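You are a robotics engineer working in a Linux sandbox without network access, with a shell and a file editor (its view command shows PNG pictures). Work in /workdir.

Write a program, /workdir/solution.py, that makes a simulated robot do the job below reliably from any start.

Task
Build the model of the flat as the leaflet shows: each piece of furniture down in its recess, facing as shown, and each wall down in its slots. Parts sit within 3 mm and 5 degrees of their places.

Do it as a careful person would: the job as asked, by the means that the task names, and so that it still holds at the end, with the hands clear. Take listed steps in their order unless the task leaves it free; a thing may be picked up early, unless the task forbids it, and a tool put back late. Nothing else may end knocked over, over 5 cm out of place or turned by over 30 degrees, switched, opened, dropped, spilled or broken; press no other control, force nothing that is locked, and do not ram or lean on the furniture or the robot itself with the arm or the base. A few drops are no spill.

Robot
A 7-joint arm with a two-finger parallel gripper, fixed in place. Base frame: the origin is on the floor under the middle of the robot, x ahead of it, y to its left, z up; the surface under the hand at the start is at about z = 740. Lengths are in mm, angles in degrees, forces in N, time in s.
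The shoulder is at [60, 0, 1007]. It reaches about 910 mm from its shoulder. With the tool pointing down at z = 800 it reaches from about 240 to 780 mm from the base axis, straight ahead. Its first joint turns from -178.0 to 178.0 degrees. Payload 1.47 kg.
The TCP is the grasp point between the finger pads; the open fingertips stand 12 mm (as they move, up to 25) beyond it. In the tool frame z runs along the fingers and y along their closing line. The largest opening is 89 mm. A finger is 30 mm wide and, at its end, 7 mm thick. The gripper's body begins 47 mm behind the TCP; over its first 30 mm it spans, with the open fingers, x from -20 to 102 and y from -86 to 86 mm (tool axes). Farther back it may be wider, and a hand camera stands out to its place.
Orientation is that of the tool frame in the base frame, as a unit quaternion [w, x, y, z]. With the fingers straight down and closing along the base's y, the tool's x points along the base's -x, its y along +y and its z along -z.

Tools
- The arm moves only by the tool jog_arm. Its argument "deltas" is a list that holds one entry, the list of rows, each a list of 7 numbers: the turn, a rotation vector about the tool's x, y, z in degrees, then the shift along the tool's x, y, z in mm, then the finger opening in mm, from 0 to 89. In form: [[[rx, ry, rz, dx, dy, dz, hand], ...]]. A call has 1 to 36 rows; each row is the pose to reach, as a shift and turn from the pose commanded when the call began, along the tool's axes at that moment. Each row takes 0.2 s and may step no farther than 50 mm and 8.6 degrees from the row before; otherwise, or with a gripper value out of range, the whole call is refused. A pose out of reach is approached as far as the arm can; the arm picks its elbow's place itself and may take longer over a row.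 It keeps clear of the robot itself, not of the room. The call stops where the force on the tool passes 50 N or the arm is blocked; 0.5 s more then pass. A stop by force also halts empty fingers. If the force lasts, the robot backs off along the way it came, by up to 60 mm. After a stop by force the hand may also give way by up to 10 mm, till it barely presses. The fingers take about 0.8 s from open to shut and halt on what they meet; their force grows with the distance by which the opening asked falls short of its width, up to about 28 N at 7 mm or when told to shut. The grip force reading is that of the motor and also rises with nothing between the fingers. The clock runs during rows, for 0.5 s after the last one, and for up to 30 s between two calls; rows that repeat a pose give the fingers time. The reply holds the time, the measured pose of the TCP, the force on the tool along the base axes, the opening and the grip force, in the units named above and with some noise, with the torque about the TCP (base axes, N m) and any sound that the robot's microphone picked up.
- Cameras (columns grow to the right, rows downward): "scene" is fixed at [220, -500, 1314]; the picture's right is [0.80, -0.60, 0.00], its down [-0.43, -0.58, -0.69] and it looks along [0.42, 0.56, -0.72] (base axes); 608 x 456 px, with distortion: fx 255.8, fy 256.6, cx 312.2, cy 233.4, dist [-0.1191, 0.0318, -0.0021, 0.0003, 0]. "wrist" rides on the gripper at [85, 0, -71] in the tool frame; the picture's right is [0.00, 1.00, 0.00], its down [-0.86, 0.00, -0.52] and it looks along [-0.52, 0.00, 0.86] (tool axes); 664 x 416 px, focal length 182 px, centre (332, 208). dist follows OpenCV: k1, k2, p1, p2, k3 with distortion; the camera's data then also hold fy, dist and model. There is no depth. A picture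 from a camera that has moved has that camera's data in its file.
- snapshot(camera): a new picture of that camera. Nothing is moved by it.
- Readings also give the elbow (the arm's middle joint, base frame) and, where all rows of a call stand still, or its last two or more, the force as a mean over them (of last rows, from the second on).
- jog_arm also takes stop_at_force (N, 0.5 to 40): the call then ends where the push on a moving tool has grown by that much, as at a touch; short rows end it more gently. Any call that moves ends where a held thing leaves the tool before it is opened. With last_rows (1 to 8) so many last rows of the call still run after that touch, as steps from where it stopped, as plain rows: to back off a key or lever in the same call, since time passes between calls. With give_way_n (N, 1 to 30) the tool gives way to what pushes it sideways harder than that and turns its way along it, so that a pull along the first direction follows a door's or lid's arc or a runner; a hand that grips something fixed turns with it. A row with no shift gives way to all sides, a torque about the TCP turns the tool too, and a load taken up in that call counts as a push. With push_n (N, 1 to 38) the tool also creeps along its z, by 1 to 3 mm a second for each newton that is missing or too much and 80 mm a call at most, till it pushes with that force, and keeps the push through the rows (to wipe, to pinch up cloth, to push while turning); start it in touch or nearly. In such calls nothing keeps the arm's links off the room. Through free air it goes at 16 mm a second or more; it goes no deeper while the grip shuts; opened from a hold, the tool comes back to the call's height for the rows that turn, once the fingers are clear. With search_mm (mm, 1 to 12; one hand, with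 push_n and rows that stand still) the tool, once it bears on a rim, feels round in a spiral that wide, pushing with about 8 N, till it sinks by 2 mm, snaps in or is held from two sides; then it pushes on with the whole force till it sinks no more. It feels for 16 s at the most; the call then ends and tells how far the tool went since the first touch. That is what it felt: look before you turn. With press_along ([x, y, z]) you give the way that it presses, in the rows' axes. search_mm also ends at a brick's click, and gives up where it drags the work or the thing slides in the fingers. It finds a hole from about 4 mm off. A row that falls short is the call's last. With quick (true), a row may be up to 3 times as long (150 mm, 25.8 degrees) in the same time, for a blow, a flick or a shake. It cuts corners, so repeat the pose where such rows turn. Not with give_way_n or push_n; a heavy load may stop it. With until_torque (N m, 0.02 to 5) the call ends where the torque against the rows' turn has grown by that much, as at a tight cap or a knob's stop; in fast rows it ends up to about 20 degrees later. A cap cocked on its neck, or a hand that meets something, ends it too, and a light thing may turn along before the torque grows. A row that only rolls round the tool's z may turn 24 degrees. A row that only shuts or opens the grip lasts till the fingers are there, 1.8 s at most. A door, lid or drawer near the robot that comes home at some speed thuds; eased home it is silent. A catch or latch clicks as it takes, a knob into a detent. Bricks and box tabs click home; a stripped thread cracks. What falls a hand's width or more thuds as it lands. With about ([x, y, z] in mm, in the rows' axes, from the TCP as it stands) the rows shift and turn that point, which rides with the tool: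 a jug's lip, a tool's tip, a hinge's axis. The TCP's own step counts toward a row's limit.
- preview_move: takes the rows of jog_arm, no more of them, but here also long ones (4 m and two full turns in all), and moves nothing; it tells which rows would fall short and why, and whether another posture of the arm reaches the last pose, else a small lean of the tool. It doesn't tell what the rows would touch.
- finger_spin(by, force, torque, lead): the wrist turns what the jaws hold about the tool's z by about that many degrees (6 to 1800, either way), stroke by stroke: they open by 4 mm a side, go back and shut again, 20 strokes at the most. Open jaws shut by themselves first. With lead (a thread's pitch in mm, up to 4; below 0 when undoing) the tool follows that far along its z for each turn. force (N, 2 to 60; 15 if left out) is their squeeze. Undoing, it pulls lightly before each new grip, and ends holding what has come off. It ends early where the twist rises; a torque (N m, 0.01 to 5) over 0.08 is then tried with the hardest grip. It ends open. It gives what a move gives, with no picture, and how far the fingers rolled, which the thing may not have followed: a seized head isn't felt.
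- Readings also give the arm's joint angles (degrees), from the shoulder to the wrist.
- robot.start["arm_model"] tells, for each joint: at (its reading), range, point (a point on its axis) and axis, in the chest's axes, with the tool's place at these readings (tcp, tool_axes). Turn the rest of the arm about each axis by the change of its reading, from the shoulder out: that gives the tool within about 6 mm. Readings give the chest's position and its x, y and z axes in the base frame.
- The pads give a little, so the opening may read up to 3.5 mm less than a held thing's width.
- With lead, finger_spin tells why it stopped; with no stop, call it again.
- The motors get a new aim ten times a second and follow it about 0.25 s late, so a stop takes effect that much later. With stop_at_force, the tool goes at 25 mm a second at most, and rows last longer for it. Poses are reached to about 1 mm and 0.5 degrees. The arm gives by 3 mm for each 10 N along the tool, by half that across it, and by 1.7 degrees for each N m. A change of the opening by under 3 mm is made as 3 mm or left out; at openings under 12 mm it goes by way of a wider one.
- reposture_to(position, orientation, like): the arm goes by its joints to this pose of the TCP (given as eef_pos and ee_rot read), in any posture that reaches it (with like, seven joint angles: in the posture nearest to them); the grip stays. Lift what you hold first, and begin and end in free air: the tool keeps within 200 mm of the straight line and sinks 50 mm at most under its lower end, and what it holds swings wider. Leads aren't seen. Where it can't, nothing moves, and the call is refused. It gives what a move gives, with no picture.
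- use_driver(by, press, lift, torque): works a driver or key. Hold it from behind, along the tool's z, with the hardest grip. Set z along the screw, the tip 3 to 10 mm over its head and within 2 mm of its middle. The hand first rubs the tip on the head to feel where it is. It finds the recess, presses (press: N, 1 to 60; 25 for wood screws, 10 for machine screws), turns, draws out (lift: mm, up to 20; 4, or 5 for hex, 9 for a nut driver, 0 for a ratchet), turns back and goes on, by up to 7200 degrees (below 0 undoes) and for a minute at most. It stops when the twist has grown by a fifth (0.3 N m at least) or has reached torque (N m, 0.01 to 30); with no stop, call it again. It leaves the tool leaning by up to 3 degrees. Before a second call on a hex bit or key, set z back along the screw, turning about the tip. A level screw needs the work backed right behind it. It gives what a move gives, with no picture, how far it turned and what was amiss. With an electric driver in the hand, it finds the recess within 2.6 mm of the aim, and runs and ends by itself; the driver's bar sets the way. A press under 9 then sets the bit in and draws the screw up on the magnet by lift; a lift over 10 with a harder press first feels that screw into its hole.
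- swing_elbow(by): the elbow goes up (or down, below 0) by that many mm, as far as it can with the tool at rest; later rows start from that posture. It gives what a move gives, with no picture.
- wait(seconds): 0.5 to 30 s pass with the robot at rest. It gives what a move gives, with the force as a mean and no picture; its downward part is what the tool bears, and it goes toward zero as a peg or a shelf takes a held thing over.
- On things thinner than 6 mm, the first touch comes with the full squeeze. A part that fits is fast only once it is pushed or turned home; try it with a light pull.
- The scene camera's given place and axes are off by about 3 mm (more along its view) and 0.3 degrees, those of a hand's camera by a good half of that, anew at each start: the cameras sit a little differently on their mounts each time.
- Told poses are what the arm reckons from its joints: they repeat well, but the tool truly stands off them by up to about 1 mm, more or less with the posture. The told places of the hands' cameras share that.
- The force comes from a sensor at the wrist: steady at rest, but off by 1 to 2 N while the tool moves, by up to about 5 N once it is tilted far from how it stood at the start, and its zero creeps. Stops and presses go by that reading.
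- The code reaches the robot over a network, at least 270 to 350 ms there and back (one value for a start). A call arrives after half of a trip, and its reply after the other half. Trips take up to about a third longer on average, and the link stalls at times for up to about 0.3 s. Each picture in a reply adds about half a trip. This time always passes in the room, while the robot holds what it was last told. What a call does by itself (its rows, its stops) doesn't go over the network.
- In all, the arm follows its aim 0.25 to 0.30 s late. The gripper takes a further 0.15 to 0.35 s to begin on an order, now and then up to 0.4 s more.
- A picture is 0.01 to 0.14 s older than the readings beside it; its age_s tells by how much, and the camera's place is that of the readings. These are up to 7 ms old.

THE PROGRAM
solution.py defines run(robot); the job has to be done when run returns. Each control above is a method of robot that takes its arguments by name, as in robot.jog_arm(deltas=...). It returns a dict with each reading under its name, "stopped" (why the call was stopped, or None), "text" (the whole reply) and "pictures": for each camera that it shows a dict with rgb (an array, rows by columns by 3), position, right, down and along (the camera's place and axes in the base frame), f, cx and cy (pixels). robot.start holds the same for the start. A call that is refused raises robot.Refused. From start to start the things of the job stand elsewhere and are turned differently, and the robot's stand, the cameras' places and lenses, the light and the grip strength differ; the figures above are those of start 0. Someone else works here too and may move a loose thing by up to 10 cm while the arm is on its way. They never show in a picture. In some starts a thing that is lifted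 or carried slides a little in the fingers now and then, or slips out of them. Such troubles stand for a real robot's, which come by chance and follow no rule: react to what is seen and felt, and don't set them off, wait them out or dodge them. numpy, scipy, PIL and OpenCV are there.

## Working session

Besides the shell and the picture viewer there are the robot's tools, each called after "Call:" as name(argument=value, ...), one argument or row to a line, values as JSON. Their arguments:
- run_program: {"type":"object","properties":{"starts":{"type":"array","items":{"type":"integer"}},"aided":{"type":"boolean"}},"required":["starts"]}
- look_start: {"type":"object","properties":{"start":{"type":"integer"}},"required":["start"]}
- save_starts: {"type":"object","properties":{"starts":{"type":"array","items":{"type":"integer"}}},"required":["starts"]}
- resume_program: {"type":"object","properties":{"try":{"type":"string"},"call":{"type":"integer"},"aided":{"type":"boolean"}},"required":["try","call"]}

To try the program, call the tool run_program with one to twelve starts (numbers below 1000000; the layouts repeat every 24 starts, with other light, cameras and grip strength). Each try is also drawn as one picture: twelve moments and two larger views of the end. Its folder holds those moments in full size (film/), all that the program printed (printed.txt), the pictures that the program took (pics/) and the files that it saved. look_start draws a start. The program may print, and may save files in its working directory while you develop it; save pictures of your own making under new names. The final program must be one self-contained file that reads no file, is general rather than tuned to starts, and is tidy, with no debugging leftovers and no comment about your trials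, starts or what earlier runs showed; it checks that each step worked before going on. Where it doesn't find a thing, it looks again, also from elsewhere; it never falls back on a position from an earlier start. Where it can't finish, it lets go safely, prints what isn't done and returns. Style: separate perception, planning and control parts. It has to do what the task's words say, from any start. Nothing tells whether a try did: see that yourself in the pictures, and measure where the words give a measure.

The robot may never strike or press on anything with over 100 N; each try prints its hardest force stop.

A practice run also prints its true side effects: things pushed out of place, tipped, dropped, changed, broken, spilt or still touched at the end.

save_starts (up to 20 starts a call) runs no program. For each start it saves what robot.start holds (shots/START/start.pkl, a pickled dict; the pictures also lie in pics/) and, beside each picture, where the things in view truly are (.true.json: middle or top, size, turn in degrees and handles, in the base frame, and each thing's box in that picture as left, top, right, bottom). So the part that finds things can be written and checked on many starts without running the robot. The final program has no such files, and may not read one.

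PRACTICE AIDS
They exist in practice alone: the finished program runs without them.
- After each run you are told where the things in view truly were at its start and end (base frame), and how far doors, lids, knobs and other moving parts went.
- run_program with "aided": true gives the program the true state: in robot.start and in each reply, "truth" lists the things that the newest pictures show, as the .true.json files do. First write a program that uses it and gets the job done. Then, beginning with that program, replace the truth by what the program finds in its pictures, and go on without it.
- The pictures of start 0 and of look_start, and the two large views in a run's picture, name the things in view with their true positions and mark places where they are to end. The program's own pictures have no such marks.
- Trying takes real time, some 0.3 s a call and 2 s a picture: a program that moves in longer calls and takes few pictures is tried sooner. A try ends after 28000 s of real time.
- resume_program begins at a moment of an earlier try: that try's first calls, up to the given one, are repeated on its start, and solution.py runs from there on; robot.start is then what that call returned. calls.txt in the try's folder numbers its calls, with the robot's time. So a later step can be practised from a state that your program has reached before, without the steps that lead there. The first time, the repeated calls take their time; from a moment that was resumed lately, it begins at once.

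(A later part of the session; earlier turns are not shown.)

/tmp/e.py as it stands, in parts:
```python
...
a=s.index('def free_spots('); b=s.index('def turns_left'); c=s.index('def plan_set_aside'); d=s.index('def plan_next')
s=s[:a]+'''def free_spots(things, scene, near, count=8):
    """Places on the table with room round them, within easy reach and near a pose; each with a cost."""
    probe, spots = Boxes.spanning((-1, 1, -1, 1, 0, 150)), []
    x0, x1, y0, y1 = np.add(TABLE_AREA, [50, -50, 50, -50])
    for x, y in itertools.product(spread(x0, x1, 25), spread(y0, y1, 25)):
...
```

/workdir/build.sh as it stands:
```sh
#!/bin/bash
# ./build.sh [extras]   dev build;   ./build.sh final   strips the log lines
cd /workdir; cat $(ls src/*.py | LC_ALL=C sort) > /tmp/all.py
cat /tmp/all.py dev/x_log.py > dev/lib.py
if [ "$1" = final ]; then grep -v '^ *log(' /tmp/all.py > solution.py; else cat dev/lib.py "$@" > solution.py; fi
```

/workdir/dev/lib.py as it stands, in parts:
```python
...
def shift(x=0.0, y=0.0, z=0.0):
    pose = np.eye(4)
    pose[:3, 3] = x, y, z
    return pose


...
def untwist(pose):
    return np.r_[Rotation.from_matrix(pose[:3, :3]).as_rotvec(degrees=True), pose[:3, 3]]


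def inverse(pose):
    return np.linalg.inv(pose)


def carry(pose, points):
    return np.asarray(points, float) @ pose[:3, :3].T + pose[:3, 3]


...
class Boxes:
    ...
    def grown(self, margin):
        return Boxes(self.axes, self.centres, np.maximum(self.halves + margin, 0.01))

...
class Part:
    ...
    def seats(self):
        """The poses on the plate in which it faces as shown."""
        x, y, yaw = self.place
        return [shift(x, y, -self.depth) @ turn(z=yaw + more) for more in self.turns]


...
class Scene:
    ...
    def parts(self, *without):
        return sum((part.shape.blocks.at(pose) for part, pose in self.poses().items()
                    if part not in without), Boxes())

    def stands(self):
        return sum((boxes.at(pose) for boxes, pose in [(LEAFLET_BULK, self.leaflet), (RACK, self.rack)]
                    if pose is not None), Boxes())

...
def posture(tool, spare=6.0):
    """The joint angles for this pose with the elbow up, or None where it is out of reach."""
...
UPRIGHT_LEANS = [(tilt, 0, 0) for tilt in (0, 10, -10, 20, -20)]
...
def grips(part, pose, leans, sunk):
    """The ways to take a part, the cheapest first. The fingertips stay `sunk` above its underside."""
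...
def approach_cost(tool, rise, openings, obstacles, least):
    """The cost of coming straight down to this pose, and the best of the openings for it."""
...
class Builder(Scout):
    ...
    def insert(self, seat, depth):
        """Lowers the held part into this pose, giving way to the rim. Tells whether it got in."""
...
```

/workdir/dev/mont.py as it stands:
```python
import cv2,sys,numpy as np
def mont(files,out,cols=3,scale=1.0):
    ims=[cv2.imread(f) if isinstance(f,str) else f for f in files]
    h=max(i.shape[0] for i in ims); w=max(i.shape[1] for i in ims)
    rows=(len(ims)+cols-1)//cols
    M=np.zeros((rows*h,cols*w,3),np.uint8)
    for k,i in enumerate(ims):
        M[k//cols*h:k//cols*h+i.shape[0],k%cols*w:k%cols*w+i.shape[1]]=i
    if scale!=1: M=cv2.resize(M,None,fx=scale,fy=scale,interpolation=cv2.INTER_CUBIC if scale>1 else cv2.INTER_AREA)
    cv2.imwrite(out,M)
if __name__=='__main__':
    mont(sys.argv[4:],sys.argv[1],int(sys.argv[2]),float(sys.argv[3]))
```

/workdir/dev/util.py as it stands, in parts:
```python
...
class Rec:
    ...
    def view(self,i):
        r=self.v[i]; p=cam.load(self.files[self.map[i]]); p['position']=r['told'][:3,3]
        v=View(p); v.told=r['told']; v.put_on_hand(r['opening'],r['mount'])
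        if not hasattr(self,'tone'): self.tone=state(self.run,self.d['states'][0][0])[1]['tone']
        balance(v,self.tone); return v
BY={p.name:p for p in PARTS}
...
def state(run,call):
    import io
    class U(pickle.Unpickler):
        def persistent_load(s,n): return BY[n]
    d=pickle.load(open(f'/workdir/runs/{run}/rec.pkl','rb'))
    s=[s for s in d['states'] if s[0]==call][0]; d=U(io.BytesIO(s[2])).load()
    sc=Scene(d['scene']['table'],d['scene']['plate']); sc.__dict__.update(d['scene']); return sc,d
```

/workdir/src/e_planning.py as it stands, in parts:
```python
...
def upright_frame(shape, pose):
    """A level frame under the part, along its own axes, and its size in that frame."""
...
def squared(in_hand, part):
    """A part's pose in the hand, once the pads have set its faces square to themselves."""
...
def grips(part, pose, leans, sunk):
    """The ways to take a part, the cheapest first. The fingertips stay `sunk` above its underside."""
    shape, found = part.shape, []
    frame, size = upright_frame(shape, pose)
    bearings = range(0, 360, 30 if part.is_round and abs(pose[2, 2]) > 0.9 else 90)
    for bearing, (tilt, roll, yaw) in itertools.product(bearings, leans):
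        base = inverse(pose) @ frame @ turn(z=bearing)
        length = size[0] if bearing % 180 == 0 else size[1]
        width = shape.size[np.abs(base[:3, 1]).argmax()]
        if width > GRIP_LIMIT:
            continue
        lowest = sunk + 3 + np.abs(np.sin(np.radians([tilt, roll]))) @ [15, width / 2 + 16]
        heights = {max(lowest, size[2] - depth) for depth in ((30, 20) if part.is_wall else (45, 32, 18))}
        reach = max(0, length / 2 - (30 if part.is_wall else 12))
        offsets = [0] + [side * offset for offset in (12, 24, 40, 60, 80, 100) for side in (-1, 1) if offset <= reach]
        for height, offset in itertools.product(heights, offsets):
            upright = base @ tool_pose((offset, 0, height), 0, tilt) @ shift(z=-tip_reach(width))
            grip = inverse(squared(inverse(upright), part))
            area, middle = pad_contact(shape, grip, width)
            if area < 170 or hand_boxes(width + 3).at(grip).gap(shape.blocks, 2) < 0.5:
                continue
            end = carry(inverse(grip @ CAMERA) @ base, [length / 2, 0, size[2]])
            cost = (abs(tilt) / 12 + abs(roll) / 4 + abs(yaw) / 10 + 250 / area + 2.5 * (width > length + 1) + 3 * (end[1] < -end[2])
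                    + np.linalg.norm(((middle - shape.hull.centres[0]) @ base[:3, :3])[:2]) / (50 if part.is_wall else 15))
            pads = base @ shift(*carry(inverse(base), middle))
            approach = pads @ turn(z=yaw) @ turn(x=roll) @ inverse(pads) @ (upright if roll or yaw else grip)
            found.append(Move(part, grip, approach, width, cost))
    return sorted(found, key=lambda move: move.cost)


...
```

```bash
cd /workdir; cat dev/x_rec.py dev/util.py dev/resume.sh dev/p.sh; grep -n "" /tmp/l9 | sed -n '560,900p' | cut -c1-170 | grep -v "hold\|plate \|TRUTH\|@call" | head -150
```

```text
# ---- development recorder
import pickle, sys as _sys, traceback, time as _time
_REC = dict(views=[], fits=[], states=[])
_fit_pose, _look, _run, _step = fit_pose, Arm.look, run, Builder.step
_names = {id(p.shape): p.name for p in PARTS}
_calls = [0]
class _P(pickle.Pickler):
    def persistent_id(self, o):
        return o.name if isinstance(o, Part) else None
def _dump(b):
    import io
    f = io.BytesIO()
    _P(f).dump(dict(scene=b.scene.__dict__, tone=b.tone, faced=b.faced, fallen=b.fallen, mount=b.arm.mount, offsets=b.arm.offsets, aim=b.arm.aim, ask=b.arm.ask))
    return f.getvalue()
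def _step2(self, part):
    if self.hold is None:
        _REC["states"].append((_calls[0], part.name, _dump(self))); log("  @call", _calls[0], "cpu", round(_time.process_time()), "wall", round(_time.time() - _T0))
    return _step(self, part)
def _look2(self, camera="wrist"):
    v = _look(self, camera)
    if camera == "wrist":
        v.index = len(_REC["views"]); _REC["views"].append(dict(told=v.told, opening=self.opening, mount=self.mount, focal=v.focal, centre=v.centre, call=_calls[0]))
        log("  view", v.index) if _VIEWLOG else None
    return v
_VIEWLOG = True
_TRUTH, _B = [None], [None]
_update, _hinit, _binit = Hold.update, Hold.__init__, Builder.__init__
def _say_truth(h, view):
    T = _TRUTH[0]
    if not T: return
    T = T["things"] if isinstance(T, dict) else T
    t = [t for t in T if t["name"][6:] == h.part.name]
    if not t: return log("  TRUTH none")
    t = t[0]; P = view.tool @ h.pose; c = carry(P, h.part.shape.hull.centres[0])
    log("  TRUTH-est in tool axes", (np.array(t["centre"]) - c) @ view.tool[:3, :3], "yaw", round(wrap(t["yaw"] - heading(P)), 1), "tilt", t["tilt"], "est", round(lean(P), 1), "h", t["foot_top_z"][1] - t["foot_top_z"][0])
def _update2(self, view, screens):
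    _REC.setdefault("holds", []).append((self.part.name, view.index, self.pose.copy(), True, (screens.axes, screens.centres, screens.halves)))
    r = _update(self, view, screens); _say_truth(self, view); return r
def _hinit2(self, part, pose, opening, view, screens):
    _REC.setdefault("holds", []).append((part.name, view.index, pose.copy(), None, (screens.axes, screens.centres, screens.halves)))
    _hinit(self, part, pose, opening, view, screens); _say_truth(self, view)
Hold.update, Hold.__init__ = _update2, _hinit2
_survey = Builder.survey
def _survey2(self):
    blob = globals().get("_RESUME")
    if blob is None: return _survey(self)
    import io, base64
    class U(pickle.Unpickler):
        def persistent_load(s, n): return [p for p in PARTS if p.name == n][0]
    d = U(io.BytesIO(base64.b64decode(blob))).load()
    self.scene = Scene(d["scene"]["table"], d["scene"]["plate"]); self.scene.__dict__.update(d["scene"])
    self.tone, self.faced, self.fallen = d["tone"], d["faced"], d["fallen"]
    self.arm.mount, self.arm.offsets, self.arm.aim, self.arm.ask = d["mount"], d["offsets"], d["aim"], d["ask"]
    _calls[0] = _RESUME_CALL
Builder.survey = _survey2
def fit_pose(shape, pose, views, slack, screens=Boxes(), *a, **k):
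    f = _fit_pose(shape, pose, views, slack, screens, *a, **k)
    names = [fr.name for fr in traceback.extract_stack()][-6:-1]
    if "spot" not in names and "examine_both_ways" not in names:
        _REC["fits"].append(dict(name=_names.get(id(shape), type(shape).__name__), by=names, views=[getattr(v, "index", None) for v in views], pose=pose, out=f.pose, share=f.share, screens=(screens.axes, screens.centres, screens.halves)))
    return f
Arm.look, Builder.step = _look2, _step2
class _Counting:
    def __init__(self, r): self._r = r
    def __getattr__(self, k):
        a = getattr(self._r, k)
        if k in ("start", "Refused"): return a
        def f(*x, **y):
            _calls[0] += 1
            r = a(*x, **y)
            if k == "snapshot": _TRUTH[0] = r.get("truth")
            return r
        return f
def run(robot):
    global _T0
    _T0 = _time.time(); _LOG[0] = open("log.txt", "w")
    try:
        _run(_Counting(robot))
    except BaseException:
        log(traceback.format_exc()); raise
    finally:
        pickle.dump(_REC, open("rec.pkl", "wb"))
import sys; sys.path.insert(0,'/workdir/dev')
from lib import *
import cam, json, glob, pickle, time
from mont import mont
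np.set_printoptions(precision=2,suppress=True,linewidth=220)
def wview(p,opening=89,off=0,mount=np.eye(4)):
    v=View(dict(p,position=p['position']-off)); v.put_on_hand(opening,mount); return v
def draw(view,items,screens=Boxes(),scale=2):
    im=cv2.resize(view.rgb[:,:,::-1].copy(),None,fx=scale,fy=scale,interpolation=cv2.INTER_CUBIC)
    for sh,po in items:
        P=carry(po,sh.edge_points); P=P[view.sees(P,screens+sh.blocks.grown(-.05).at(po))]
        for u in (view.project(P)+.5)*scale-.5: cv2.circle(im,(int(round(u[0]*16)),int(round(u[1]*16))),12,(0,0,255),-1,cv2.LINE_AA,4)
    return im
def face(view,pose,o,ex,ey,xr,yr,res,grid=True):
    xs=np.arange(xr[0],xr[1],res); ys=np.arange(yr[1],yr[0],-res)
    X=carry(pose,np.array(o)+xs[None,:,None]*np.array(ex)+ys[:,None,None]*np.array(ey))
    uv=view.project(X).astype('f4'); im=cv2.remap(view.rgb[:,:,::-1].copy(),uv[...,0],uv[...,1],cv2.INTER_CUBIC)
    if grid:
        for x in range(int(np.ceil(xr[0]/10))*10,int(xr[1])+1,10):
            for y in range(int(np.ceil(yr[0]/10))*10,int(yr[1])+1,10):
                cv2.drawMarker(im,(int(round((x-xr[0])/res)),int(round((yr[1]-y)/res))),(0,0,255) if x or y else (255,0,255),0,5)
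    return im
def truth0(s):
    T={}
    for c in ['scene','wrist']:
        for t in json.load(open(f'/workdir/shots/{s%24}/pics/000_{c}.true.json'))['things']: T[t['name'][6:]]=shift(*t['centre'][:2],t['foot_top_z'][0])@turn(z=t['yaw'])
    return T
import re,os
def load_survey(run):
    f=f'/workdir/runs/{run}/survey.pkl'
    if os.path.exists(f): return pickle.load(open(f,'rb'))
    txt=open(f'/workdir/runs/{run}/printed.txt').read().strip().split('\n')
    off=np.array(json.loads(txt[-1]))
    V=[wview(p,89,off) for p in cam.wrists(run)]
    sc=View(cam.load(f'/workdir/runs/{run}/pics/000_scene.png'))
    _,P0=find_plate(sc,766)
    P0=fit_pose(PLATE,P0,V[3:6],[.01,.01,3,8,8,.01],windows=(8,6,4,2)).pose
    vs=[];ss=[]
    for v in V:
        ft=fit_pose(PLATE,P0,[v],[1,1,1,5,5,5],windows=(5,3,2,1.5))
        if ft.count>300 and ft.share>.8: vs.append(v);ss.append(inverse(v.pose)@ft.pose)
    M,P=calibrate_mount(vs,ss,766)
    res=np.array([untwist(inverse(P)@v.told@M@s) for v,s in zip(vs,ss)])
    M2,P2=calibrate_mount(vs,ss,None)
    print(run,len(vs),untwist(M),untwist(P)[2:5],'rms',res.std(0),'free z',round(P2[2,3],2))
    for v in V: v.pose=v.told@M
    pickle.dump((V,sc,P),open(f,'wb')); return V,sc,P
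RUNS=sorted(os.path.basename(d) for d in glob.glob('/workdir/runs/013_*'))
def layout(run): return int(run.split('start')[1])%24
class Rec:
    def __init__(self,run):
        self.run=run; d=pickle.load(open(f'/workdir/runs/{run}/rec.pkl','rb')); self.v=d['views']; self.fits=d['fits']; self.d=d
        self.files=sorted(glob.glob(f'/workdir/runs/{run}/pics/*wrist.png'),key=lambda f:int(os.path.basename(f).split('_')[0]))
        self.map={}
        pos=np.array([json.load(open(f[:-4]+'.json'))['position'] for f in self.files])
        j=0
        for i,v in enumerate(self.v):
            dist=np.linalg.norm(pos[j:]-v['told'][:3,3],axis=1); ok=np.nonzero(dist<1.6)[0]
            k=j+ok[0]
            while k+1<len(pos) and np.linalg.norm(pos[k+1]-pos[k])<0.3 and False: k+=1
            self.map[i]=k; j=k+1
    def view(self,i):
        r=self.v[i]; p=cam.load(self.files[self.map[i]]); p['position']=r['told'][:3,3]
        v=View(p); v.told=r['told']; v.put_on_hand(r['opening'],r['mount'])
        if not hasattr(self,'tone'): self.tone=state(self.run,self.d['states'][0][0])[1]['tone']
        balance(v,self.tone); return v
BY={p.name:p for p in PARTS}
def crop(view,items,centre,half=60,scale=4,screens=Boxes(),dots=True):
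    u=view.project(np.array([centre]))[0]; x0,y0=(u-half).astype(int)
    M=np.float32([[scale,0,(-x0+.5)*scale-.5],[0,scale,(-y0+.5)*scale-.5]])
    im=cv2.warpAffine(view.rgb[:,:,::-1].copy(),M,(2*half*scale,)*2,flags=cv2.INTER_CUBIC)
    for (sh,po),col in zip(items,[(0,0,255),(0,255,0),(255,0,255)]):
        P=carry(po,sh.edge_points); P=P[view.sees(P,screens+sum((s.blocks.grown(-.05).at(p) for s,p in items),Boxes()))]
        for q in (view.project(P)-[x0,y0]+.5)*scale-.5: cv2.circle(im,(int(round(q[0]*16)),int(round(q[1]*16))),16,col,-1,cv2.LINE_AA,4)
    return im
def events(R):
    """per part: list of fits in order"""
    E=[];cur=None
    for f in R.fits:
        by=f['by']
        if f['name'] in BY and ('pick' in by or 'seat' in by):
            if cur is None or cur['name']!=f['name'] or ('sight' in by and cur['grip'] is not None): cur=dict(name=f['name'],sight=[],grip=None,hold=[],plate=[],seated=None); E.append(cur)
            if 'sight' in by: cur['sight'].append(f)
            elif by[-1]=='pick': cur['grip']=f
            elif by[-1]=='check_hold': cur['hold'].append(f)
            elif by[-1]=='seat': cur['seated']=f
        elif f['name']=='Assembly': cur['plate'].append(f)
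    return [e for e in E if e['grip'] is not None]
def state(run,call):
    import io
    class U(pickle.Unpickler):
        def persistent_load(s,n): return BY[n]
    d=pickle.load(open(f'/workdir/runs/{run}/rec.pkl','rb'))
    s=[s for s in d['states'] if s[0]==call][0]; d=U(io.BytesIO(s[2])).load()
    sc=Scene(d['scene']['table'],d['scene']['plate']); sc.__dict__.update(d['scene']); return sc,d
#!/bin/bash
# dev/resume.sh RUN CALL : dev build that begins from the state recorded at that call
cd /workdir; python3 - "$1" "$2" > /tmp/res.py <<'P'
import sys,pickle,base64
d=pickle.load(open(f'/workdir/runs/{sys.argv[1]}/rec.pkl','rb'))
s=[s for s in d['states'] if s[0]==int(sys.argv[2])][0]
print(f'_RESUME_CALL = {s[0]}\n_RESUME = "{base64.b64encode(s[2]).decode()}"')
P
./build.sh dev/x_rec.py /tmp/res.py "${@:3}"
#!/bin/bash
sed -E 's/np.float(64|32)//g; s/ +/ /g; s/-0\. /0 /g; s/-0\.\]/0]/g; s/([ []) ?0\. /\10 /g; s/\[ /[/g; s/ \]/]/g; s/([^0-9])0\.([0-9])/\1.\2/g' /workdir/runs/$1/log.txt | grep -v "stop: stopped in row .*the force on the tool changed" | cut -c1-${2:-170}
560:long inner wall
562: view 196
563: view 197
564: view 198
565: view 199
566: view 200
567: view 201
568: view 202
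569: spot [('r wall', .2, (.7), 4011), ('r wall', .25, (.64), 3549), ('r wall', .23, (.64), 4827), ('r wall', .08, (.76), 4580), ('r wall', .07, (.73), 57
570: view 203
571: view 204
572: view 205
573: view 206
574: view 207
575: view 208
576: view 209
577: view 210
578: spot [('r wall', .32, (.64), 3257), ('r wall', .21, (.71), 5883), ('r wall', .23, (.68), 6981), ('r wall', .22, (.65), 6218), ('r wall', .08, (.77), 
579:TROUBLE the long inner wall isn't to be found
580:long inner wall
582: view 211
583: view 212
584: view 213
585: view 214
586: view 215
587: view 216
588: view 217
589: spot [('r wall', .28, (.64), 3538), ('r wall', .2, (.7), 4025), ('r wall', .25, (.64), 4853), ('r wall', .06, (.8), 6321), ('r wall', .07, (.74), 455
590: view 218
591: view 219
592: view 220
593: view 221
594: view 222
595: view 223
596: view 224
597: view 225
598: spot [('r wall', .3, (.64), 3275), ('r wall', .25, (.68), 7006), ('r wall', .21, (.71), 5862), ('r wall', .21, (.65), 6274), ('r wall', .05, (.78), 1
599:TROUBLE the long inner wall isn't to be found
600:long inner wall
602: view 226
603: view 227
604: view 228
605: view 229
606: view 230
607: view 231
608: view 232
609: spot [('r wall', .26, (.64), 4742), ('r wall', .2, (.7), 3994), ('r wall', .25, (.64), 3513), ('r wall', .35, (.51), 33463), ('r wall', .11, (.72), 6
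610: view 233
611: view 234
612: view 235
613: view 236
614: view 237
615: view 238
616: view 239
617: view 240
618: spot [('r wall', .33, (.64), 3291), ('r wall', .27, (.68), 6810), ('r wall', .21, (.71), 5854), ('r wall', .05, (.8), 10780), ('r wall', .2, (.65), 6
619:TROUBLE the long inner wall isn't to be found
620:long inner wall
622: view 241
623: view 242
624: view 243
625: view 244
626: view 245
627: view 246
628: view 247
629: spot [('r wall', .27, (.63), 4794), ('r wall', .19, (.68), 3904), ('r wall', .24, (.64), 3585), ('r wall', .33, (.53), 33192), ('r wall', .08, (.75),
630: view 248
631: view 249
632: view 250
633: view 251
634: view 252
635: view 253
636: view 254
637: view 255
638: spot [('r wall', .31, (.64), 3270), ('r wall', .27, (.67), 6917), ('r wall', .23, (.71), 5859), ('r wall', .09, (.78), 3378), ('r wall', .21, (.64), 
639:TROUBLE the long inner wall isn't to be found
640:short inner wall
642: view 256
643: view 257
644: view 258
645: view 259
646: view 260
647: view 261
648: view 262
649: spot [('r wall', .22, (.69), 3995), ('r wall', .25, (.66), 3794), ('r wall', .24, (.64), 4827), ('r wall', .08, (.77), 4600), ('r wall', .31, (.53), 
650: view 263
651: view 264
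652: view 265
653: view 266
654: view 267
655: view 268
656: view 269
657: view 270
658: spot [('r wall', .33, (.64), 3265), ('r wall', .25, (.68), 7042), ('r wall', .22, (.71), 5882), ('r wall', .24, (.65), 5715), ('r wall', .06, (.81), 
659: move short inner wall seat 1.5
660: view 271
661: sight [0 0. .2 -.83 -.85 0] .64 .97
662: view 272
663: sight [0 0 -.05 -.02 .03 0] .63 .97
664: grip 5.6 of 6.0 [.46 -.76 .37] tilt .23 [-24. 0 104.6]
665: view 273
666: parallax z 747.76
669: view 274
673: view 275
677: insert -.5 [-.13 -.1 .15 .3 .44 -.47] [.27 -.09 .47]
678: view 276
679: seated .1 .85 .95 1608 up 5.8 .59
680:side wall
682: move side wall seat .9
683: view 277
684: sight [0 0 -.04 .7 .83 0] .95 .99
685: view 278
686: sight [0 0 -.02 -.07 -.11 0] .99 .99
687: grip 6.1 of 6.0 [.49 -.67 .31] tilt .23 [-24. 0 104.6]
688: view 279
689: parallax z 747.76
692: view 280
693: SLID [0 1.14 0] 29 39
697:TROUBLE the side wall met something on its way down
698:side wall
699: view 281
703:TROUBLE the side wall met something on its way down
704:side wall
705: view 282
706: SLID [-4.72 -1.17 .2] 33 43
709: insert 26.4 [-.08 -.19 .16 -.41 -.87 26.48] [-.08 -.13 .7]
710: press 26.2 [.31 .41 3.1]
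711: insert 25.8 [.04 -.21 .15 -.06 .29 25.88] [.02 -.12 .5]
712: press 25.4 [.39 -.07 2.55]
713: insert 24.8 [.02 -.32 .15 -.31 .54 24.93] [.12 -.09 1.52]
714: press 24.5 [.72 .3 3.04]
715: insert 24.2 [-.21 -.29 .16 .22 .19 24.32] [.33 .12 1.12]
716: press 23.9 [.67 .12 3.33]
717: insert 23.1 [0 -.44 .15 .92 -.22 23.28] [-.1 0 .52]
718: press 23.4 [.86 .28 3.17]
719: insert 23.0 [-.08 -.19 .04 .25 .05 23.08] [-.49 .21 2.11]
720: press 22.9 [.46 .29 3.51]
721: insert 22.0 [-.23 -.4 .05 .16 -.15 22.17] [-.02 -.19 .14]
722: press 21.8 [.51 .24 3.09]
723: insert 22.0 [.13 -.34 .03 .42 .37 22.14] [.23 .15 1.66]
724: press 21.8 [.85 .33 3.56]
725:TROUBLE the side wall doesn't go in
726:side wall
727: view 283
730: insert 28.7 [-.1 -.3 .05 .74 0 28.82] [.11 .03 .57]
731: press 28.1 [.61 .3 3.11]
732: insert 27.6 [-.08 -.19 .05 1.1 .16 27.68] [-.37 .07 .51]
733: press 27.3 [.73 .31 3.13]
734: insert 26.3 [-.12 -.42 .05 .71 -.35 26.47] [-.27 -.14 1.42]
735: press 26.3 [.66 .21 2.87]
```

```bash
cd /workdir; sed -n '425,445p;686,712p' /tmp/l9 | cut -c1-200; echo ......; sed -n '736,$p' /tmp/l9 | grep -v "insert\|press\|view\|spot" | cut -c1-170 | head -70
```

```text
 seated 1.0 .94 .89 3563 up 1.4 .92
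kitchen island
 seated .7 .96 .95 3123 up 1.2 .96
tv unit
 seated .5 .7 .92 1267 up 1.0 .78
coffee table
 seated .4 1.0 .89 591 up .0 1.0
sofa
 seated .6 .82 .89 3462 up .3 .83
desk
 seated .9 .81 .75 991 up .9 .81
washstand
 seated .3 .85 .79 1054 up 1.0 .86
bathtub
 seated .3 .86 .83 1712 up .2 .86
bed
 seated .6 .8 .82 3516 up 1.6 .77
wardrobe
 seated .0 .69 .9 2377 up .9 .68
larder
 seated .2 .95 .96 4009 up .1 .96
 sight [0 0 -.02 -.07 -.11 0] .99 .99
 grip 6.1 of 6.0 [.49 -.67 .31] tilt .23 [-24. 0 104.6]
 view 279
 parallax z 747.76
 hold ref 43
 TRUTH-est in tool axes [-.13 -.19 -.24] yaw 179.7 tilt 0 est .2 h 100.0
 view 280
 SLID [0 1.14 0] 29 39
 hold 39 of 43
 TRUTH-est in tool axes [3.83 -.27 9.97] yaw -179.8 tilt 7 est .1 h 128.0
 plate [.01 -.03 0 -.22 .09 -.02] 347 .94
TROUBLE the side wall met something on its way down
side wall
 view 281
 hold 37 of 43
 TRUTH-est in tool axes [3.52 .47 10.06] yaw -179.8 tilt 7 est .1 h 127.0
 plate [-.1 -.04 0 .05 .1 .06] 337 .94
TROUBLE the side wall met something on its way down
side wall
 view 282
 SLID [-4.72 -1.17 .2] 33 43
 hold 43 of 43
 TRUTH-est in tool axes [7.87 -.45 11.17] yaw 179.4 tilt 5 est 4.7 h 122.0
 insert 26.4 [-.08 -.19 .16 -.41 -.87 26.48] [-.08 -.13 .7]
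 press 26.2 [.31 .41 3.1]
 insert 25.8 [.04 -.21 .15 -.06 .29 25.88] [.02 -.12 .5]
 press 25.4 [.39 -.07 2.55]
......
 put down [-.14 -.53 .06 .15 -1.21 9.72]
side wall
 @call 1060 cpu 635 wall 2564
Traceback (most recent call last):
 File "solution.py", line 2231, in run
 _run(_Counting(robot))
 ~~~~^^^^^^^^^^^^^^^^^^
 File "solution.py", line 2143, in run
 builder.build()
 ~~~~~~~~~~~~~^^
 File "solution.py", line 2135, in build
 self.install(part)
 ~~~~~~~~~~~~^^^^^^
 File "solution.py", line 2116, in install
 if not self.attempt(self.step, part) and not self.attempt(self.recover):
 ~~~~~~~~~~~~^^^^^^^^^^^^^^^^^
 File "solution.py", line 2105, in attempt
 action(*arguments, **options)
 ~~~~~~^^^^^^^^^^^^^^^^^^^^^^^
 File "solution.py", line 2171, in _step2
 return _step(self, part)
 File "solution.py", line 2061, in step
 self.seek(part)
 ~~~~~~~~~^^^^^^
 File "solution.py", line 1804, in seek
 File "solution.py", line 1786, in find_the_rack_again
 File "solution.py", line 1011, in find_rack
 for pose in search(tops, np.eye(4), ground, TABLE_TOP + RACK_LIFT, screens, 3)]
 ~~~~~~^^^^^^^^^^^^^^^^^^^^^^^^^^^^^^^^^^^^^^^^^^^^^^^^^^^^^^^^^^^^
 File "solution.py", line 815, in search
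 best_yaw[match > best] = yaw
 ^^^^^^^^^^^^
ValueError: operands could not be broadcast together with shapes (4,1) (147,147) 
```

View /workdir/runs/021_start9/film.png

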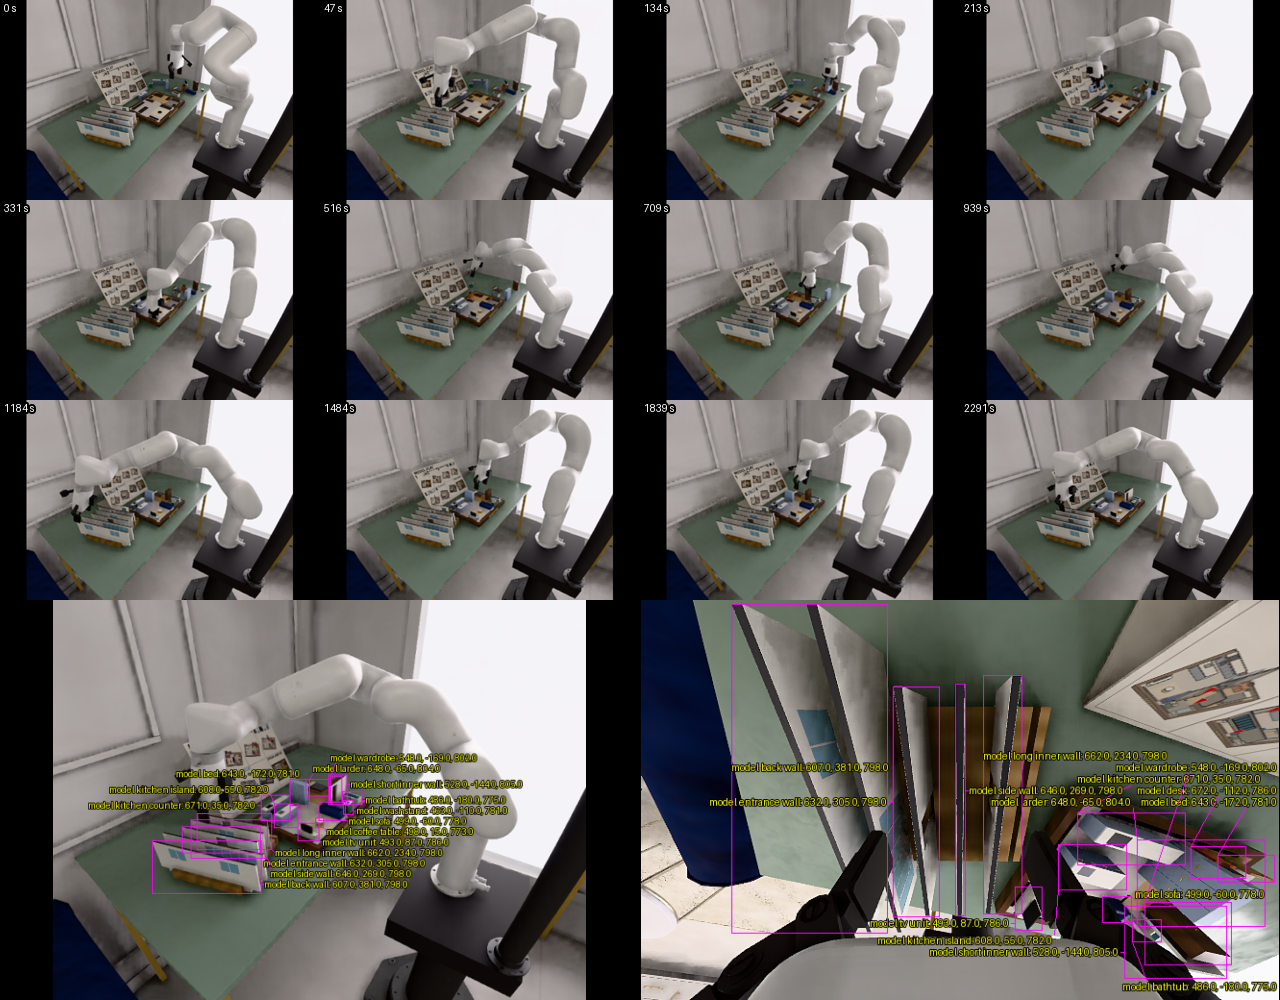

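```bash
cd /workdir; grep -n "^long inner wall" /tmp/l17 | head -1; n=$(grep -n "^long inner wall" /tmp/l17 | head -1 | cut -d: -f1); sed -n "$n,\$p" /tmp/l17 | grep -v "view\|spot\|hold ref\|parallax" | cut -c1-150 | awk '!/^ (insert|press)/ || c++<6' | head -120
```

```text
532:long inner wall
long inner wall
 @call 513 cpu 88 wall 965
 move long inner wall seat 2.0
 sight [0 0. -.05 -1.05 -.7 0] .97 .95
 sight [0 0 .03 .48 -.29 0] .99 .91
 grip 6.0 of 6.0 [-.58 -.37 .86] tilt .11 [24. -.01 104.61]
 TRUTH-est in tool axes [-.62 .05 -.13] yaw .5 tilt 0 est .1 h 100.0
 stop: stopped in row 5: the held thing left the tool; the commanded pose is now the measured one [-.6 -.5 .4]
TROUBLE the part slipped out of the fingers
long inner wall
 @call 525 cpu 88 wall 983
TROUBLE the long inner wall isn't to be found
long inner wall
 @call 571 cpu 137 wall 1089
TROUBLE the long inner wall isn't to be found
long inner wall
 @call 618 cpu 190 wall 1213
TROUBLE the long inner wall isn't to be found
long inner wall
 @call 665 cpu 243 wall 1347
TROUBLE the long inner wall isn't to be found
long inner wall
 @call 712 cpu 295 wall 1476
TROUBLE the long inner wall isn't to be found
long inner wall
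 @call 758 cpu 348 wall 1613
TROUBLE the long inner wall isn't to be found
long inner wall
 @call 805 cpu 401 wall 1750
TROUBLE the long inner wall isn't to be found
long inner wall
 @call 852 cpu 455 wall 1885
TROUBLE the long inner wall isn't to be found
long inner wall
 @call 898 cpu 508 wall 2024
TROUBLE the long inner wall isn't to be found
short inner wall
 @call 945 cpu 560 wall 2163
 move short inner wall seat 1.5
 sight [0 0 .11 -.83 -.9 0] .64 .95
 sight [0 0 -.14 .08 -.08 0] .66 .91
 grip 5.5 of 6.0 [.44 .59 .76] tilt .23 [-24. -.01 104.6]
 TRUTH-est in tool axes [-.56 -.08 -.11] yaw .5 tilt 0 est .1 h 100.0
 hold 39 of 39
 TRUTH-est in tool axes [-.07 .9 .4] yaw .2 tilt 0 est .2 h 100.0
 plate [.13 -.03 -.02 -.33 .09 .14] 406 1.0
 hold 39 of 39
 TRUTH-est in tool axes [.56 .56 .12] yaw .2 tilt 0 est .4 h 100.0
 plate [.06 .15 -.05 .2 -.13 .24] 293 1.0
 insert -.2 [.27 .02 -.09 .38 .95 -.21] [-.19 -1.28 7.36]
 seated .4 .86 .95 1324 up 3.1 .79
side wall
 @call 1017 cpu 612 wall 2360
 move side wall seat .9
 sight [0 0. -.03 -.77 -.89 0] 1.0 .96
 sight [0 0 .13 -.21 -.06 0] .98 .95
 grip 6.0 of 6.0 [.36 .72 .75] tilt .11 [24. -.01 104.61]
 TRUTH-est in tool axes [-.64 -.29 -.13] yaw .0 tilt 0 est .0 h 100.0
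 hold 43 of 43
 TRUTH-est in tool axes [-.83 -.13 .37] yaw .2 tilt 0 est .2 h 101.0
 plate [.03 .02 .05 .23 .14 .19] 348 .9
 hold 43 of 43
 TRUTH-est in tool axes [-.79 -.06 0] yaw .2 tilt 0 est .2 h 100.0
 plate [-.01 .03 -.05 -.11 .02 .07] 289 .98
 insert -.2 [-.23 -.03 -.16 .48 -.3 -.18] [-1. -.78 2.08]
 seated .2 .86 .94 3218 up .5 .86
entrance wall
 @call 1041 cpu 613 wall 2414
 move entrance wall seat 1.0
 sight [0 0. -.01 -1.22 -.8 0] .98 .96
 sight [0 0 .01 .35 .01 0] 1.0 .95
 grip 6.0 of 6.0 [.46 .76 .94] tilt .0 [24. -.01 104.61]
 TRUTH-est in tool axes [-.86 .51 -.14] yaw .3 tilt 0 est .0 h 100.0
 SLID [0 -.01 10.7] 25 43
 hold 43 of 43
 TRUTH-est in tool axes [-3.53 .95 -6.56] yaw .0 tilt 4 est .2 h 118.0
 plate [.06 .07 1.12 7.36 -1.5 -.07] 226 .96
 hold 43 of 43
 TRUTH-est in tool axes [-3.91 .48 -7.16] yaw -.0 tilt 4 est .3 h 118.0
 plate [.08 .02 .02 .44 -.25 -.68] 221 .98
 insert 7.5 [.24 .15 -.04 -.52 .24 7.52] [.33 .28 1.11]
 press 7.5 [-.33 -.57 4.23]
 seated 1.5 .32 .83 2782 up 9.8 .56
TROUBLE the entrance wall isn't down in its place
entrance wall
 @call 1065 cpu 615 wall 2465
TROUBLE the entrance wall can't be reached
entrance wall
 @call 1065 cpu 615 wall 2465
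TROUBLE the entrance wall can't be reached
entrance wall
 @call 1065 cpu 615 wall 2465
TROUBLE the entrance wall can't be reached
entrance wall
 @call 1065 cpu 615 wall 2465
TROUBLE the entrance wall can't be reached
entrance wall
 @call 1065 cpu 615 wall 2465
TROUBLE the entrance wall can't be reached
entrance wall
 @call 1065 cpu 615 wall 2465
TROUBLE the entrance wall can't be reached
entrance wall
 @call 1065 cpu 615 wall 2465
TROUBLE the entrance wall can't be reached
entrance wall
 @call 1065 cpu 615 wall 2465
TROUBLE the entrance wall can't be reached
entrance wall
 @call 1065 cpu 615 wall 2465
TROUBLE the entrance wall can't be reached
balcony wall
 @call 1065 cpu 615 wall 2465
 move balcony wall seat 1.6
 sight [0 0. -.4 -.53 -1.83 0] .13 .34
TROUBLE the balcony wall isn't where it was
balcony wall
 @call 1068 cpu 615 wall 2469
Traceback (most recent call last):
 File "solution.py", line 2231, in run
```

```bash
cd /workdir; for r in runs/02[01]_start* runs/019*; do echo "== $r"; grep -h -A1 "left the tool" $r/log.txt | grep "left the tool" | cut -c1-110; grep -c "grip " $r/log.txt;  grep -c SLID $r/log.txt; done
```

```text
== runs/020_start1
    stop: stopped in row 5: the held thing left the tool; the commanded pose is now the measured one [-0.3  0.
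29
5
== runs/020_start2
16
0
== runs/020_start3
    stop: the held thing left the tool; the commanded pose is now the measured one [ 0.8 -0.5  0.2]
21
3
== runs/020_start4
16
0
== runs/021_start1
    stop: stopped in row 5: the held thing left the tool; the commanded pose is now the measured one [-0.2  0.
19
3
== runs/021_start17
    stop: stopped in row 4: the held thing left the tool; the commanded pose is now the measured one [0.  0.2 
    stop: stopped in row 5: the held thing left the tool; the commanded pose is now the measured one [-0.6 -0.
18
7
== runs/021_start7
18
2
== runs/021_start9
    stop: stopped in row 5: the held thing left the tool; the commanded pose is now the measured one [0.1 0.5 
    stop: stopped in row 4: the held thing left the tool; the commanded pose is now the measured one [0.4 0.2 
    stop: stopped in row 5: the held thing left the tool; the commanded pose is now the measured one [0.2 0.2 
20
4
== runs/019_start0
20
0
== runs/019_start1
3
0
```

```bash
cd /workdir; n=$(grep -n "^short inner wall" /tmp/l17 | head -1 | cut -d: -f1); sed -n "$n,\$p" /tmp/l17 | grep "view\|^[a-z]" | tr '\n' ' ' | cut -c1-900; echo; cat > /tmp/a.py <<'E'
import sys; sys.path.insert(0,'/workdir/dev')
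from util import *
R=Rec('021_start17'); n=len(R.v); print(n)
ims=[R.view(i).rgb[:,:,::-1] for i in range(n-9,n)]
cv2.imwrite('/tmp/a.png',np.vstack([np.hstack(ims[k:k+3]) for k in (0,3,6)]))
E
python3 /tmp/a.py; tail -32 runs/021_start17/calls.txt | cut -c1-150
```

```text
short inner wall  view 283  view 284  view 285  view 286  view 287  view 288  view 289  view 290  view 291  view 292  view 293  view 294  view 295  view 296  view 297  view 298  view 299  view 300  view 301  view 302  view 303 side wall  view 304  view 305  view 306  view 307  view 308  view 309 entrance wall  view 310  view 311  view 312  view 313  view 314  view 315 entrance wall entrance wall entrance wall entrance wall entrance wall entrance wall entrance wall entrance wall entrance wall balcony wall  view 316 balcony wall  self.find_the_rack_again(views, area)  sighting = find_rack(views, scene, area, rows) 

317
1037 2236.7 s jog_arm
1038 2239.4 s jog_arm
1039 2242.2 s reposture_to
1040 2243.2 s jog_arm
1041 2243.6 s snapshot
1042 2246.3 s reposture_to
1043 2247.4 s jog_arm
1044 2247.8 s snapshot
1045 2250.1 s jog_arm
1046 2250.5 s snapshot
1047 2253.1 s jog_arm
1048 2255.2 s jog_arm
1049 2255.6 s snapshot
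1050 2257.7 s jog_arm
1051 2259.6 s reposture_to
1052 2260.8 s jog_arm
1053 2261.1 s snapshot
1054 2263.0 s jog_arm
1055 2266.6 s jog_arm
1056 2267.0 s snapshot
1057 2269.1 s jog_arm
1058 2272.7 s jog_arm
1059 2274.4 s jog_arm
1060 2276.6 s jog_arm
1061 2278.3 s jog_arm
1062 2280.8 s jog_arm
1063 2283.5 s reposture_to
1064 2284.6 s jog_arm
1065 2285.0 s snapshot
1066 2288.7 s reposture_to
1067 2289.8 s jog_arm
1068 2290.2 s snapshot
```

View /tmp/a.png

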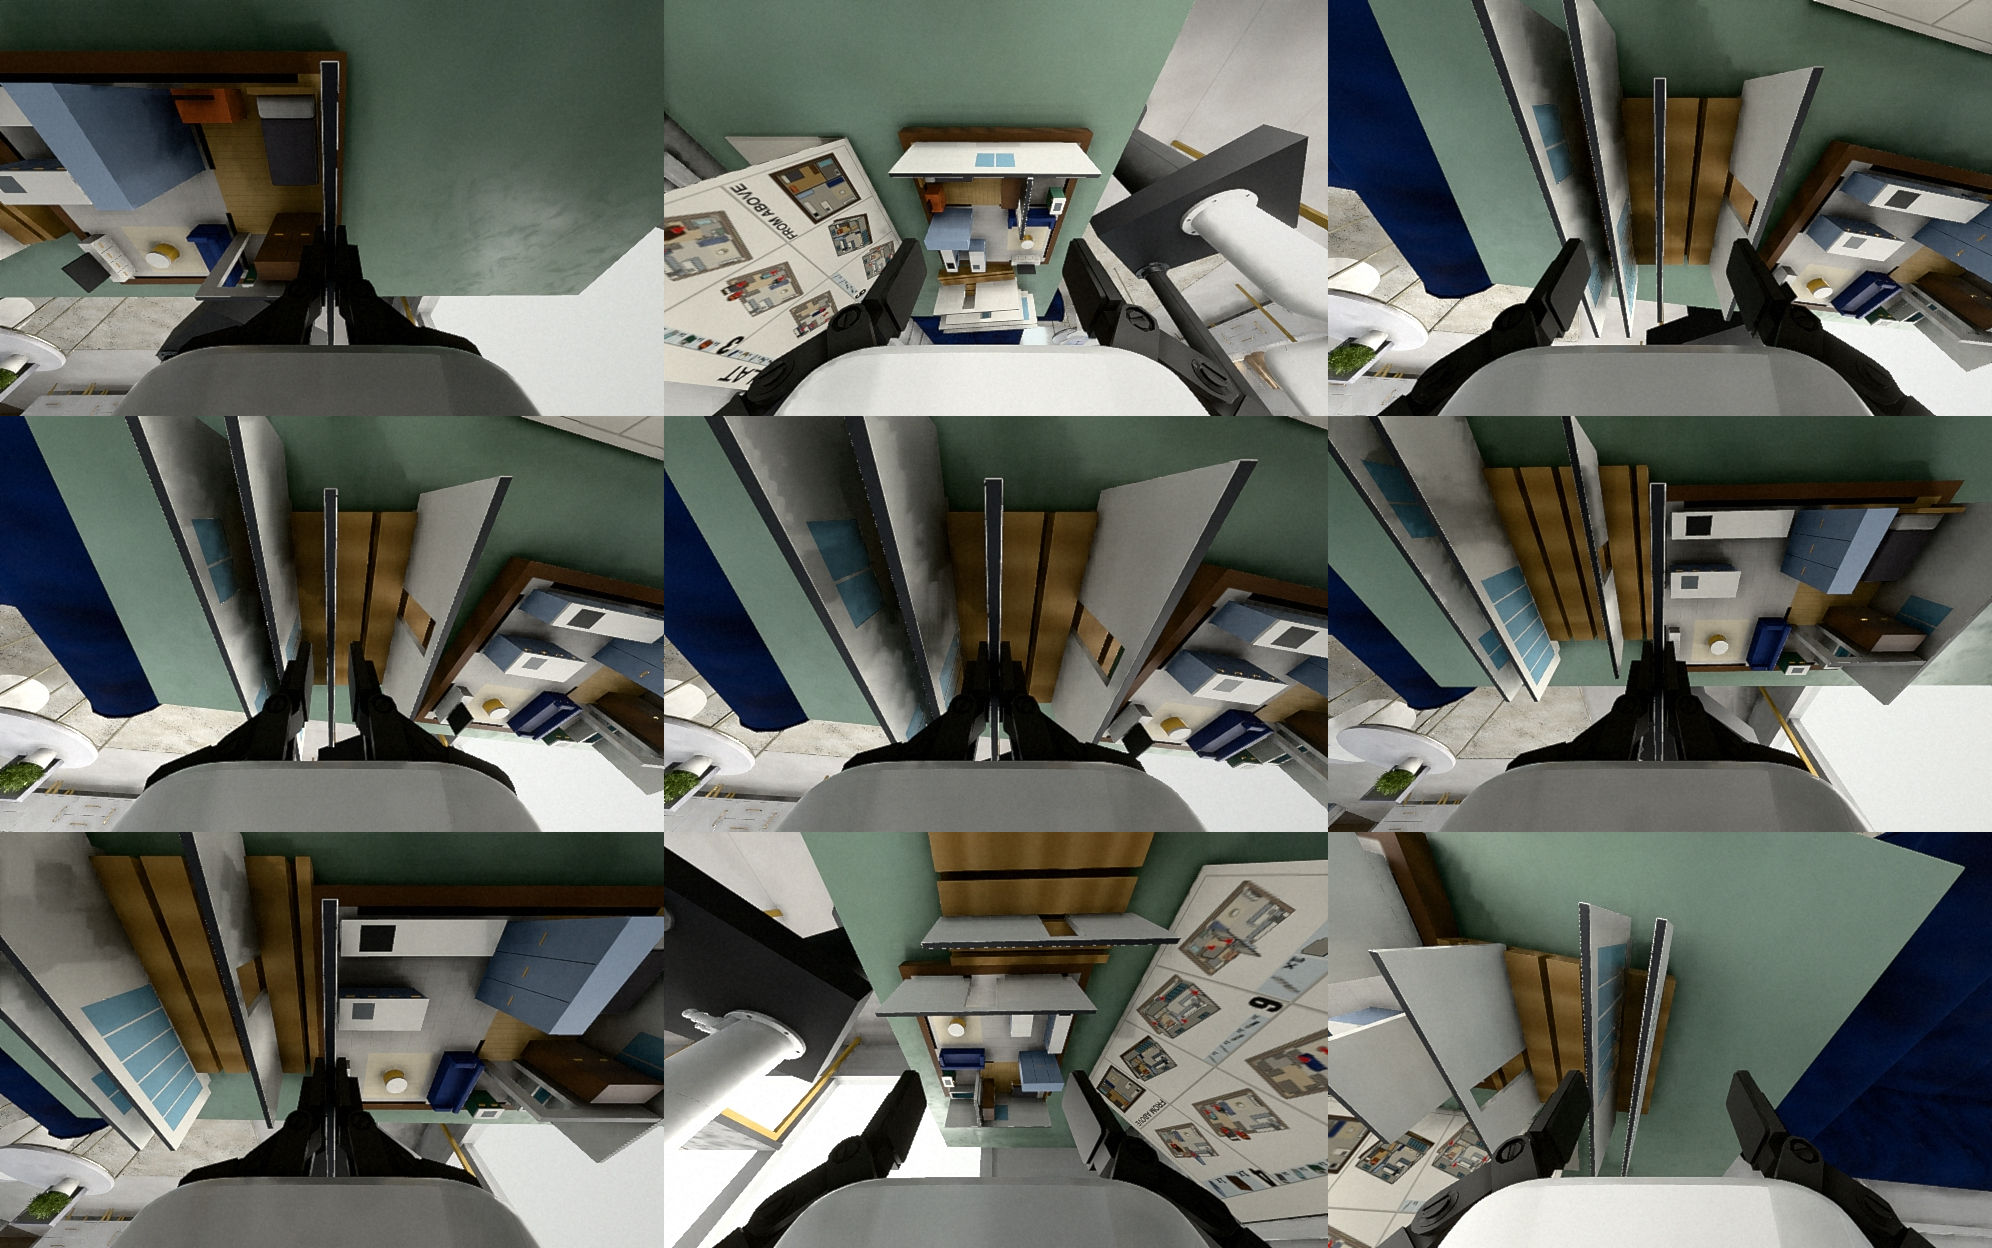

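```bash
cd /workdir; ./build.sh dev/x_rec.py; cat > /tmp/a.py <<'E'
import sys; sys.path.insert(0,'/workdir/dev')
from util import *
sc,d=state('021_start17',1065)
p=BY['entrance wall']; print(untwist(inverse(sc.plate@p.seats()[0])@sc.loose[p]))
G=grips(p,sc.loose[p],UPRIGHT_LEANS,p.depth); print(len(G))
things, floors = sc.parts(p) + sc.stands().grown(4), sc.floors()
for m in G[:4]:
    tool=sc.loose[p]@m.approach
    print(m.cost, m.skew, posture(tool), approach_cost(tool,115,[24,18,14],things,2), approach_cost(sc.plate@p.seats()[0]@m.grip,115,[13],things,1.5))
print([q.name for q in sc.loose],[q.name for q in sc.lost])
E
python3 /tmp/a.py; grep -n -B2 "wardrobe has been moved" /tmp/l17 | head -12 | cut -c1-120; grep -h -B4 -A3 SLID /tmp/l1 /tmp/l7 | grep -A5 -B1 "SLID" | grep "SLID\|TRUTH" | cut -c1-110
```

```text
[ 3.41 -0.01 -0.05 -4.15  4.38  9.65]
0
['balcony wall', 'back wall', 'entrance wall'] []
123- sight [0 0 -.62 -.05 .05 -.02] .84 .88
124- view 39
125:TROUBLE the wardrobe has been moved
--
135- sight [0 0 .65 -.33 .16 -.01] .85 .88
136- view 43
137:TROUBLE the wardrobe has been moved
--
147- sight [0 0 -.29 .24 .09 -.02] .83 .89
148- view 47
149:TROUBLE the wardrobe has been moved
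--
 SLID [0 0. -1.39] 2 22
 TRUTH-est in tool axes [-.4 .42 -.23] yaw 62.9 tilt 0 est .2 h 23.0
 SLID [0 0 -.32] 83 99
 TRUTH-est in tool axes [.61 .07 -.54] yaw -.2 tilt 0 est .3 h 34.0
 SLID [0 0 2.81] 12 44
 TRUTH-est in tool axes [.28 .29 -.45] yaw .0 tilt 0 est .2 h 40.0
 SLID [0 0 2.71] 44 68
 TRUTH-est in tool axes [1. -.47 -.27] yaw .2 tilt 1 est .2 h 50.0
 SLID [0 0 6.21] 44 68
 TRUTH-est in tool axes [.62 -.56 .42] yaw .3 tilt 0 est .1 h 83.0
```

```bash
cd /workdir; grep " of 6.0" /tmp/l1 /tmp/l7 | cut -c1-110; cat dev/x_walls.py; python3 - <<'E'
import re
def sub(f,a,b):
    s=open(f).read(); assert s.count(a)==1,(f,a,s.count(a)); open(f,'w').write(s.replace(a,b))
f='src/e_planning.py'
sub(f,"    frame, size = upright_frame(shape, pose)\n    bearings","    frame, size = (pose, shape.size) if part.is_wall else upright_frame(shape, pose)\n    bearings")
sub(f,"            grip = inverse(squared(inverse(upright), part))\n","            grip = inverse(squared(inverse(upright), part))\n            grip = grip @ shift(y=carry(inverse(grip), shape.hull.centres[0])[1])\n")
E
cat dev/sub.py
```

```text
/tmp/l1: grip 5.9 of 6.0 [-.1 -.13 -.03] tilt .26 [24.01 -.01 104.62]
/tmp/l1: grip 5.6 of 6.0 [.02 .06 -.11] tilt .16 [-23.99 -.01 104.62]
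/tmp/l1: grip 5.9 of 6.0 [-.09 .03 .1] tilt .11 [23.99 .01 94.63]
/tmp/l1: grip 5.9 of 6.0 [.04 -.39 .23] tilt .11 [-59.99 -.01 94.64]
/tmp/l1: grip 5.9 of 6.0 [-.02 -.22 .22] tilt 10.03 [-84.26 -.01 104.28]
/tmp/l1: grip 5.9 of 6.0 [-.5 0 .63] tilt 19.96 [108.4 .01 93.18]
/tmp/l7: grip 5.9 of 6.0 [-.19 -.2 .24] tilt .0 [24.01 0 104.62]
/tmp/l7: grip 5.6 of 6.0 [-.46 -.17 .31] tilt .11 [-23.99 0 104.61]
/tmp/l7: grip 5.9 of 6.0 [-.51 -.06 .69] tilt .11 [-24.01 0 104.62]
/tmp/l7: grip 5.9 of 6.0 [-.49 -.19 .6] tilt .23 [24.01 0 104.62]
/tmp/l7: grip 5.9 of 6.0 [-.87 -.02 .64] tilt .16 [-59.99 0 94.64]
/tmp/l7: grip 5.9 of 6.0 [-.69 .44 .22] tilt .11 [59.99 0 94.64]

_install = Builder.install
def _inst(self, part):
    if part.is_wall: _install(self, part)
Builder.install = _inst
def sub(f,*pairs):
    s=open(f).read()
    for a,b in zip(pairs[::2],pairs[1::2]):
        assert s.count(a)>=1,(f,a); s=s.replace(a,b)
    open(f,'w').write(s)
```

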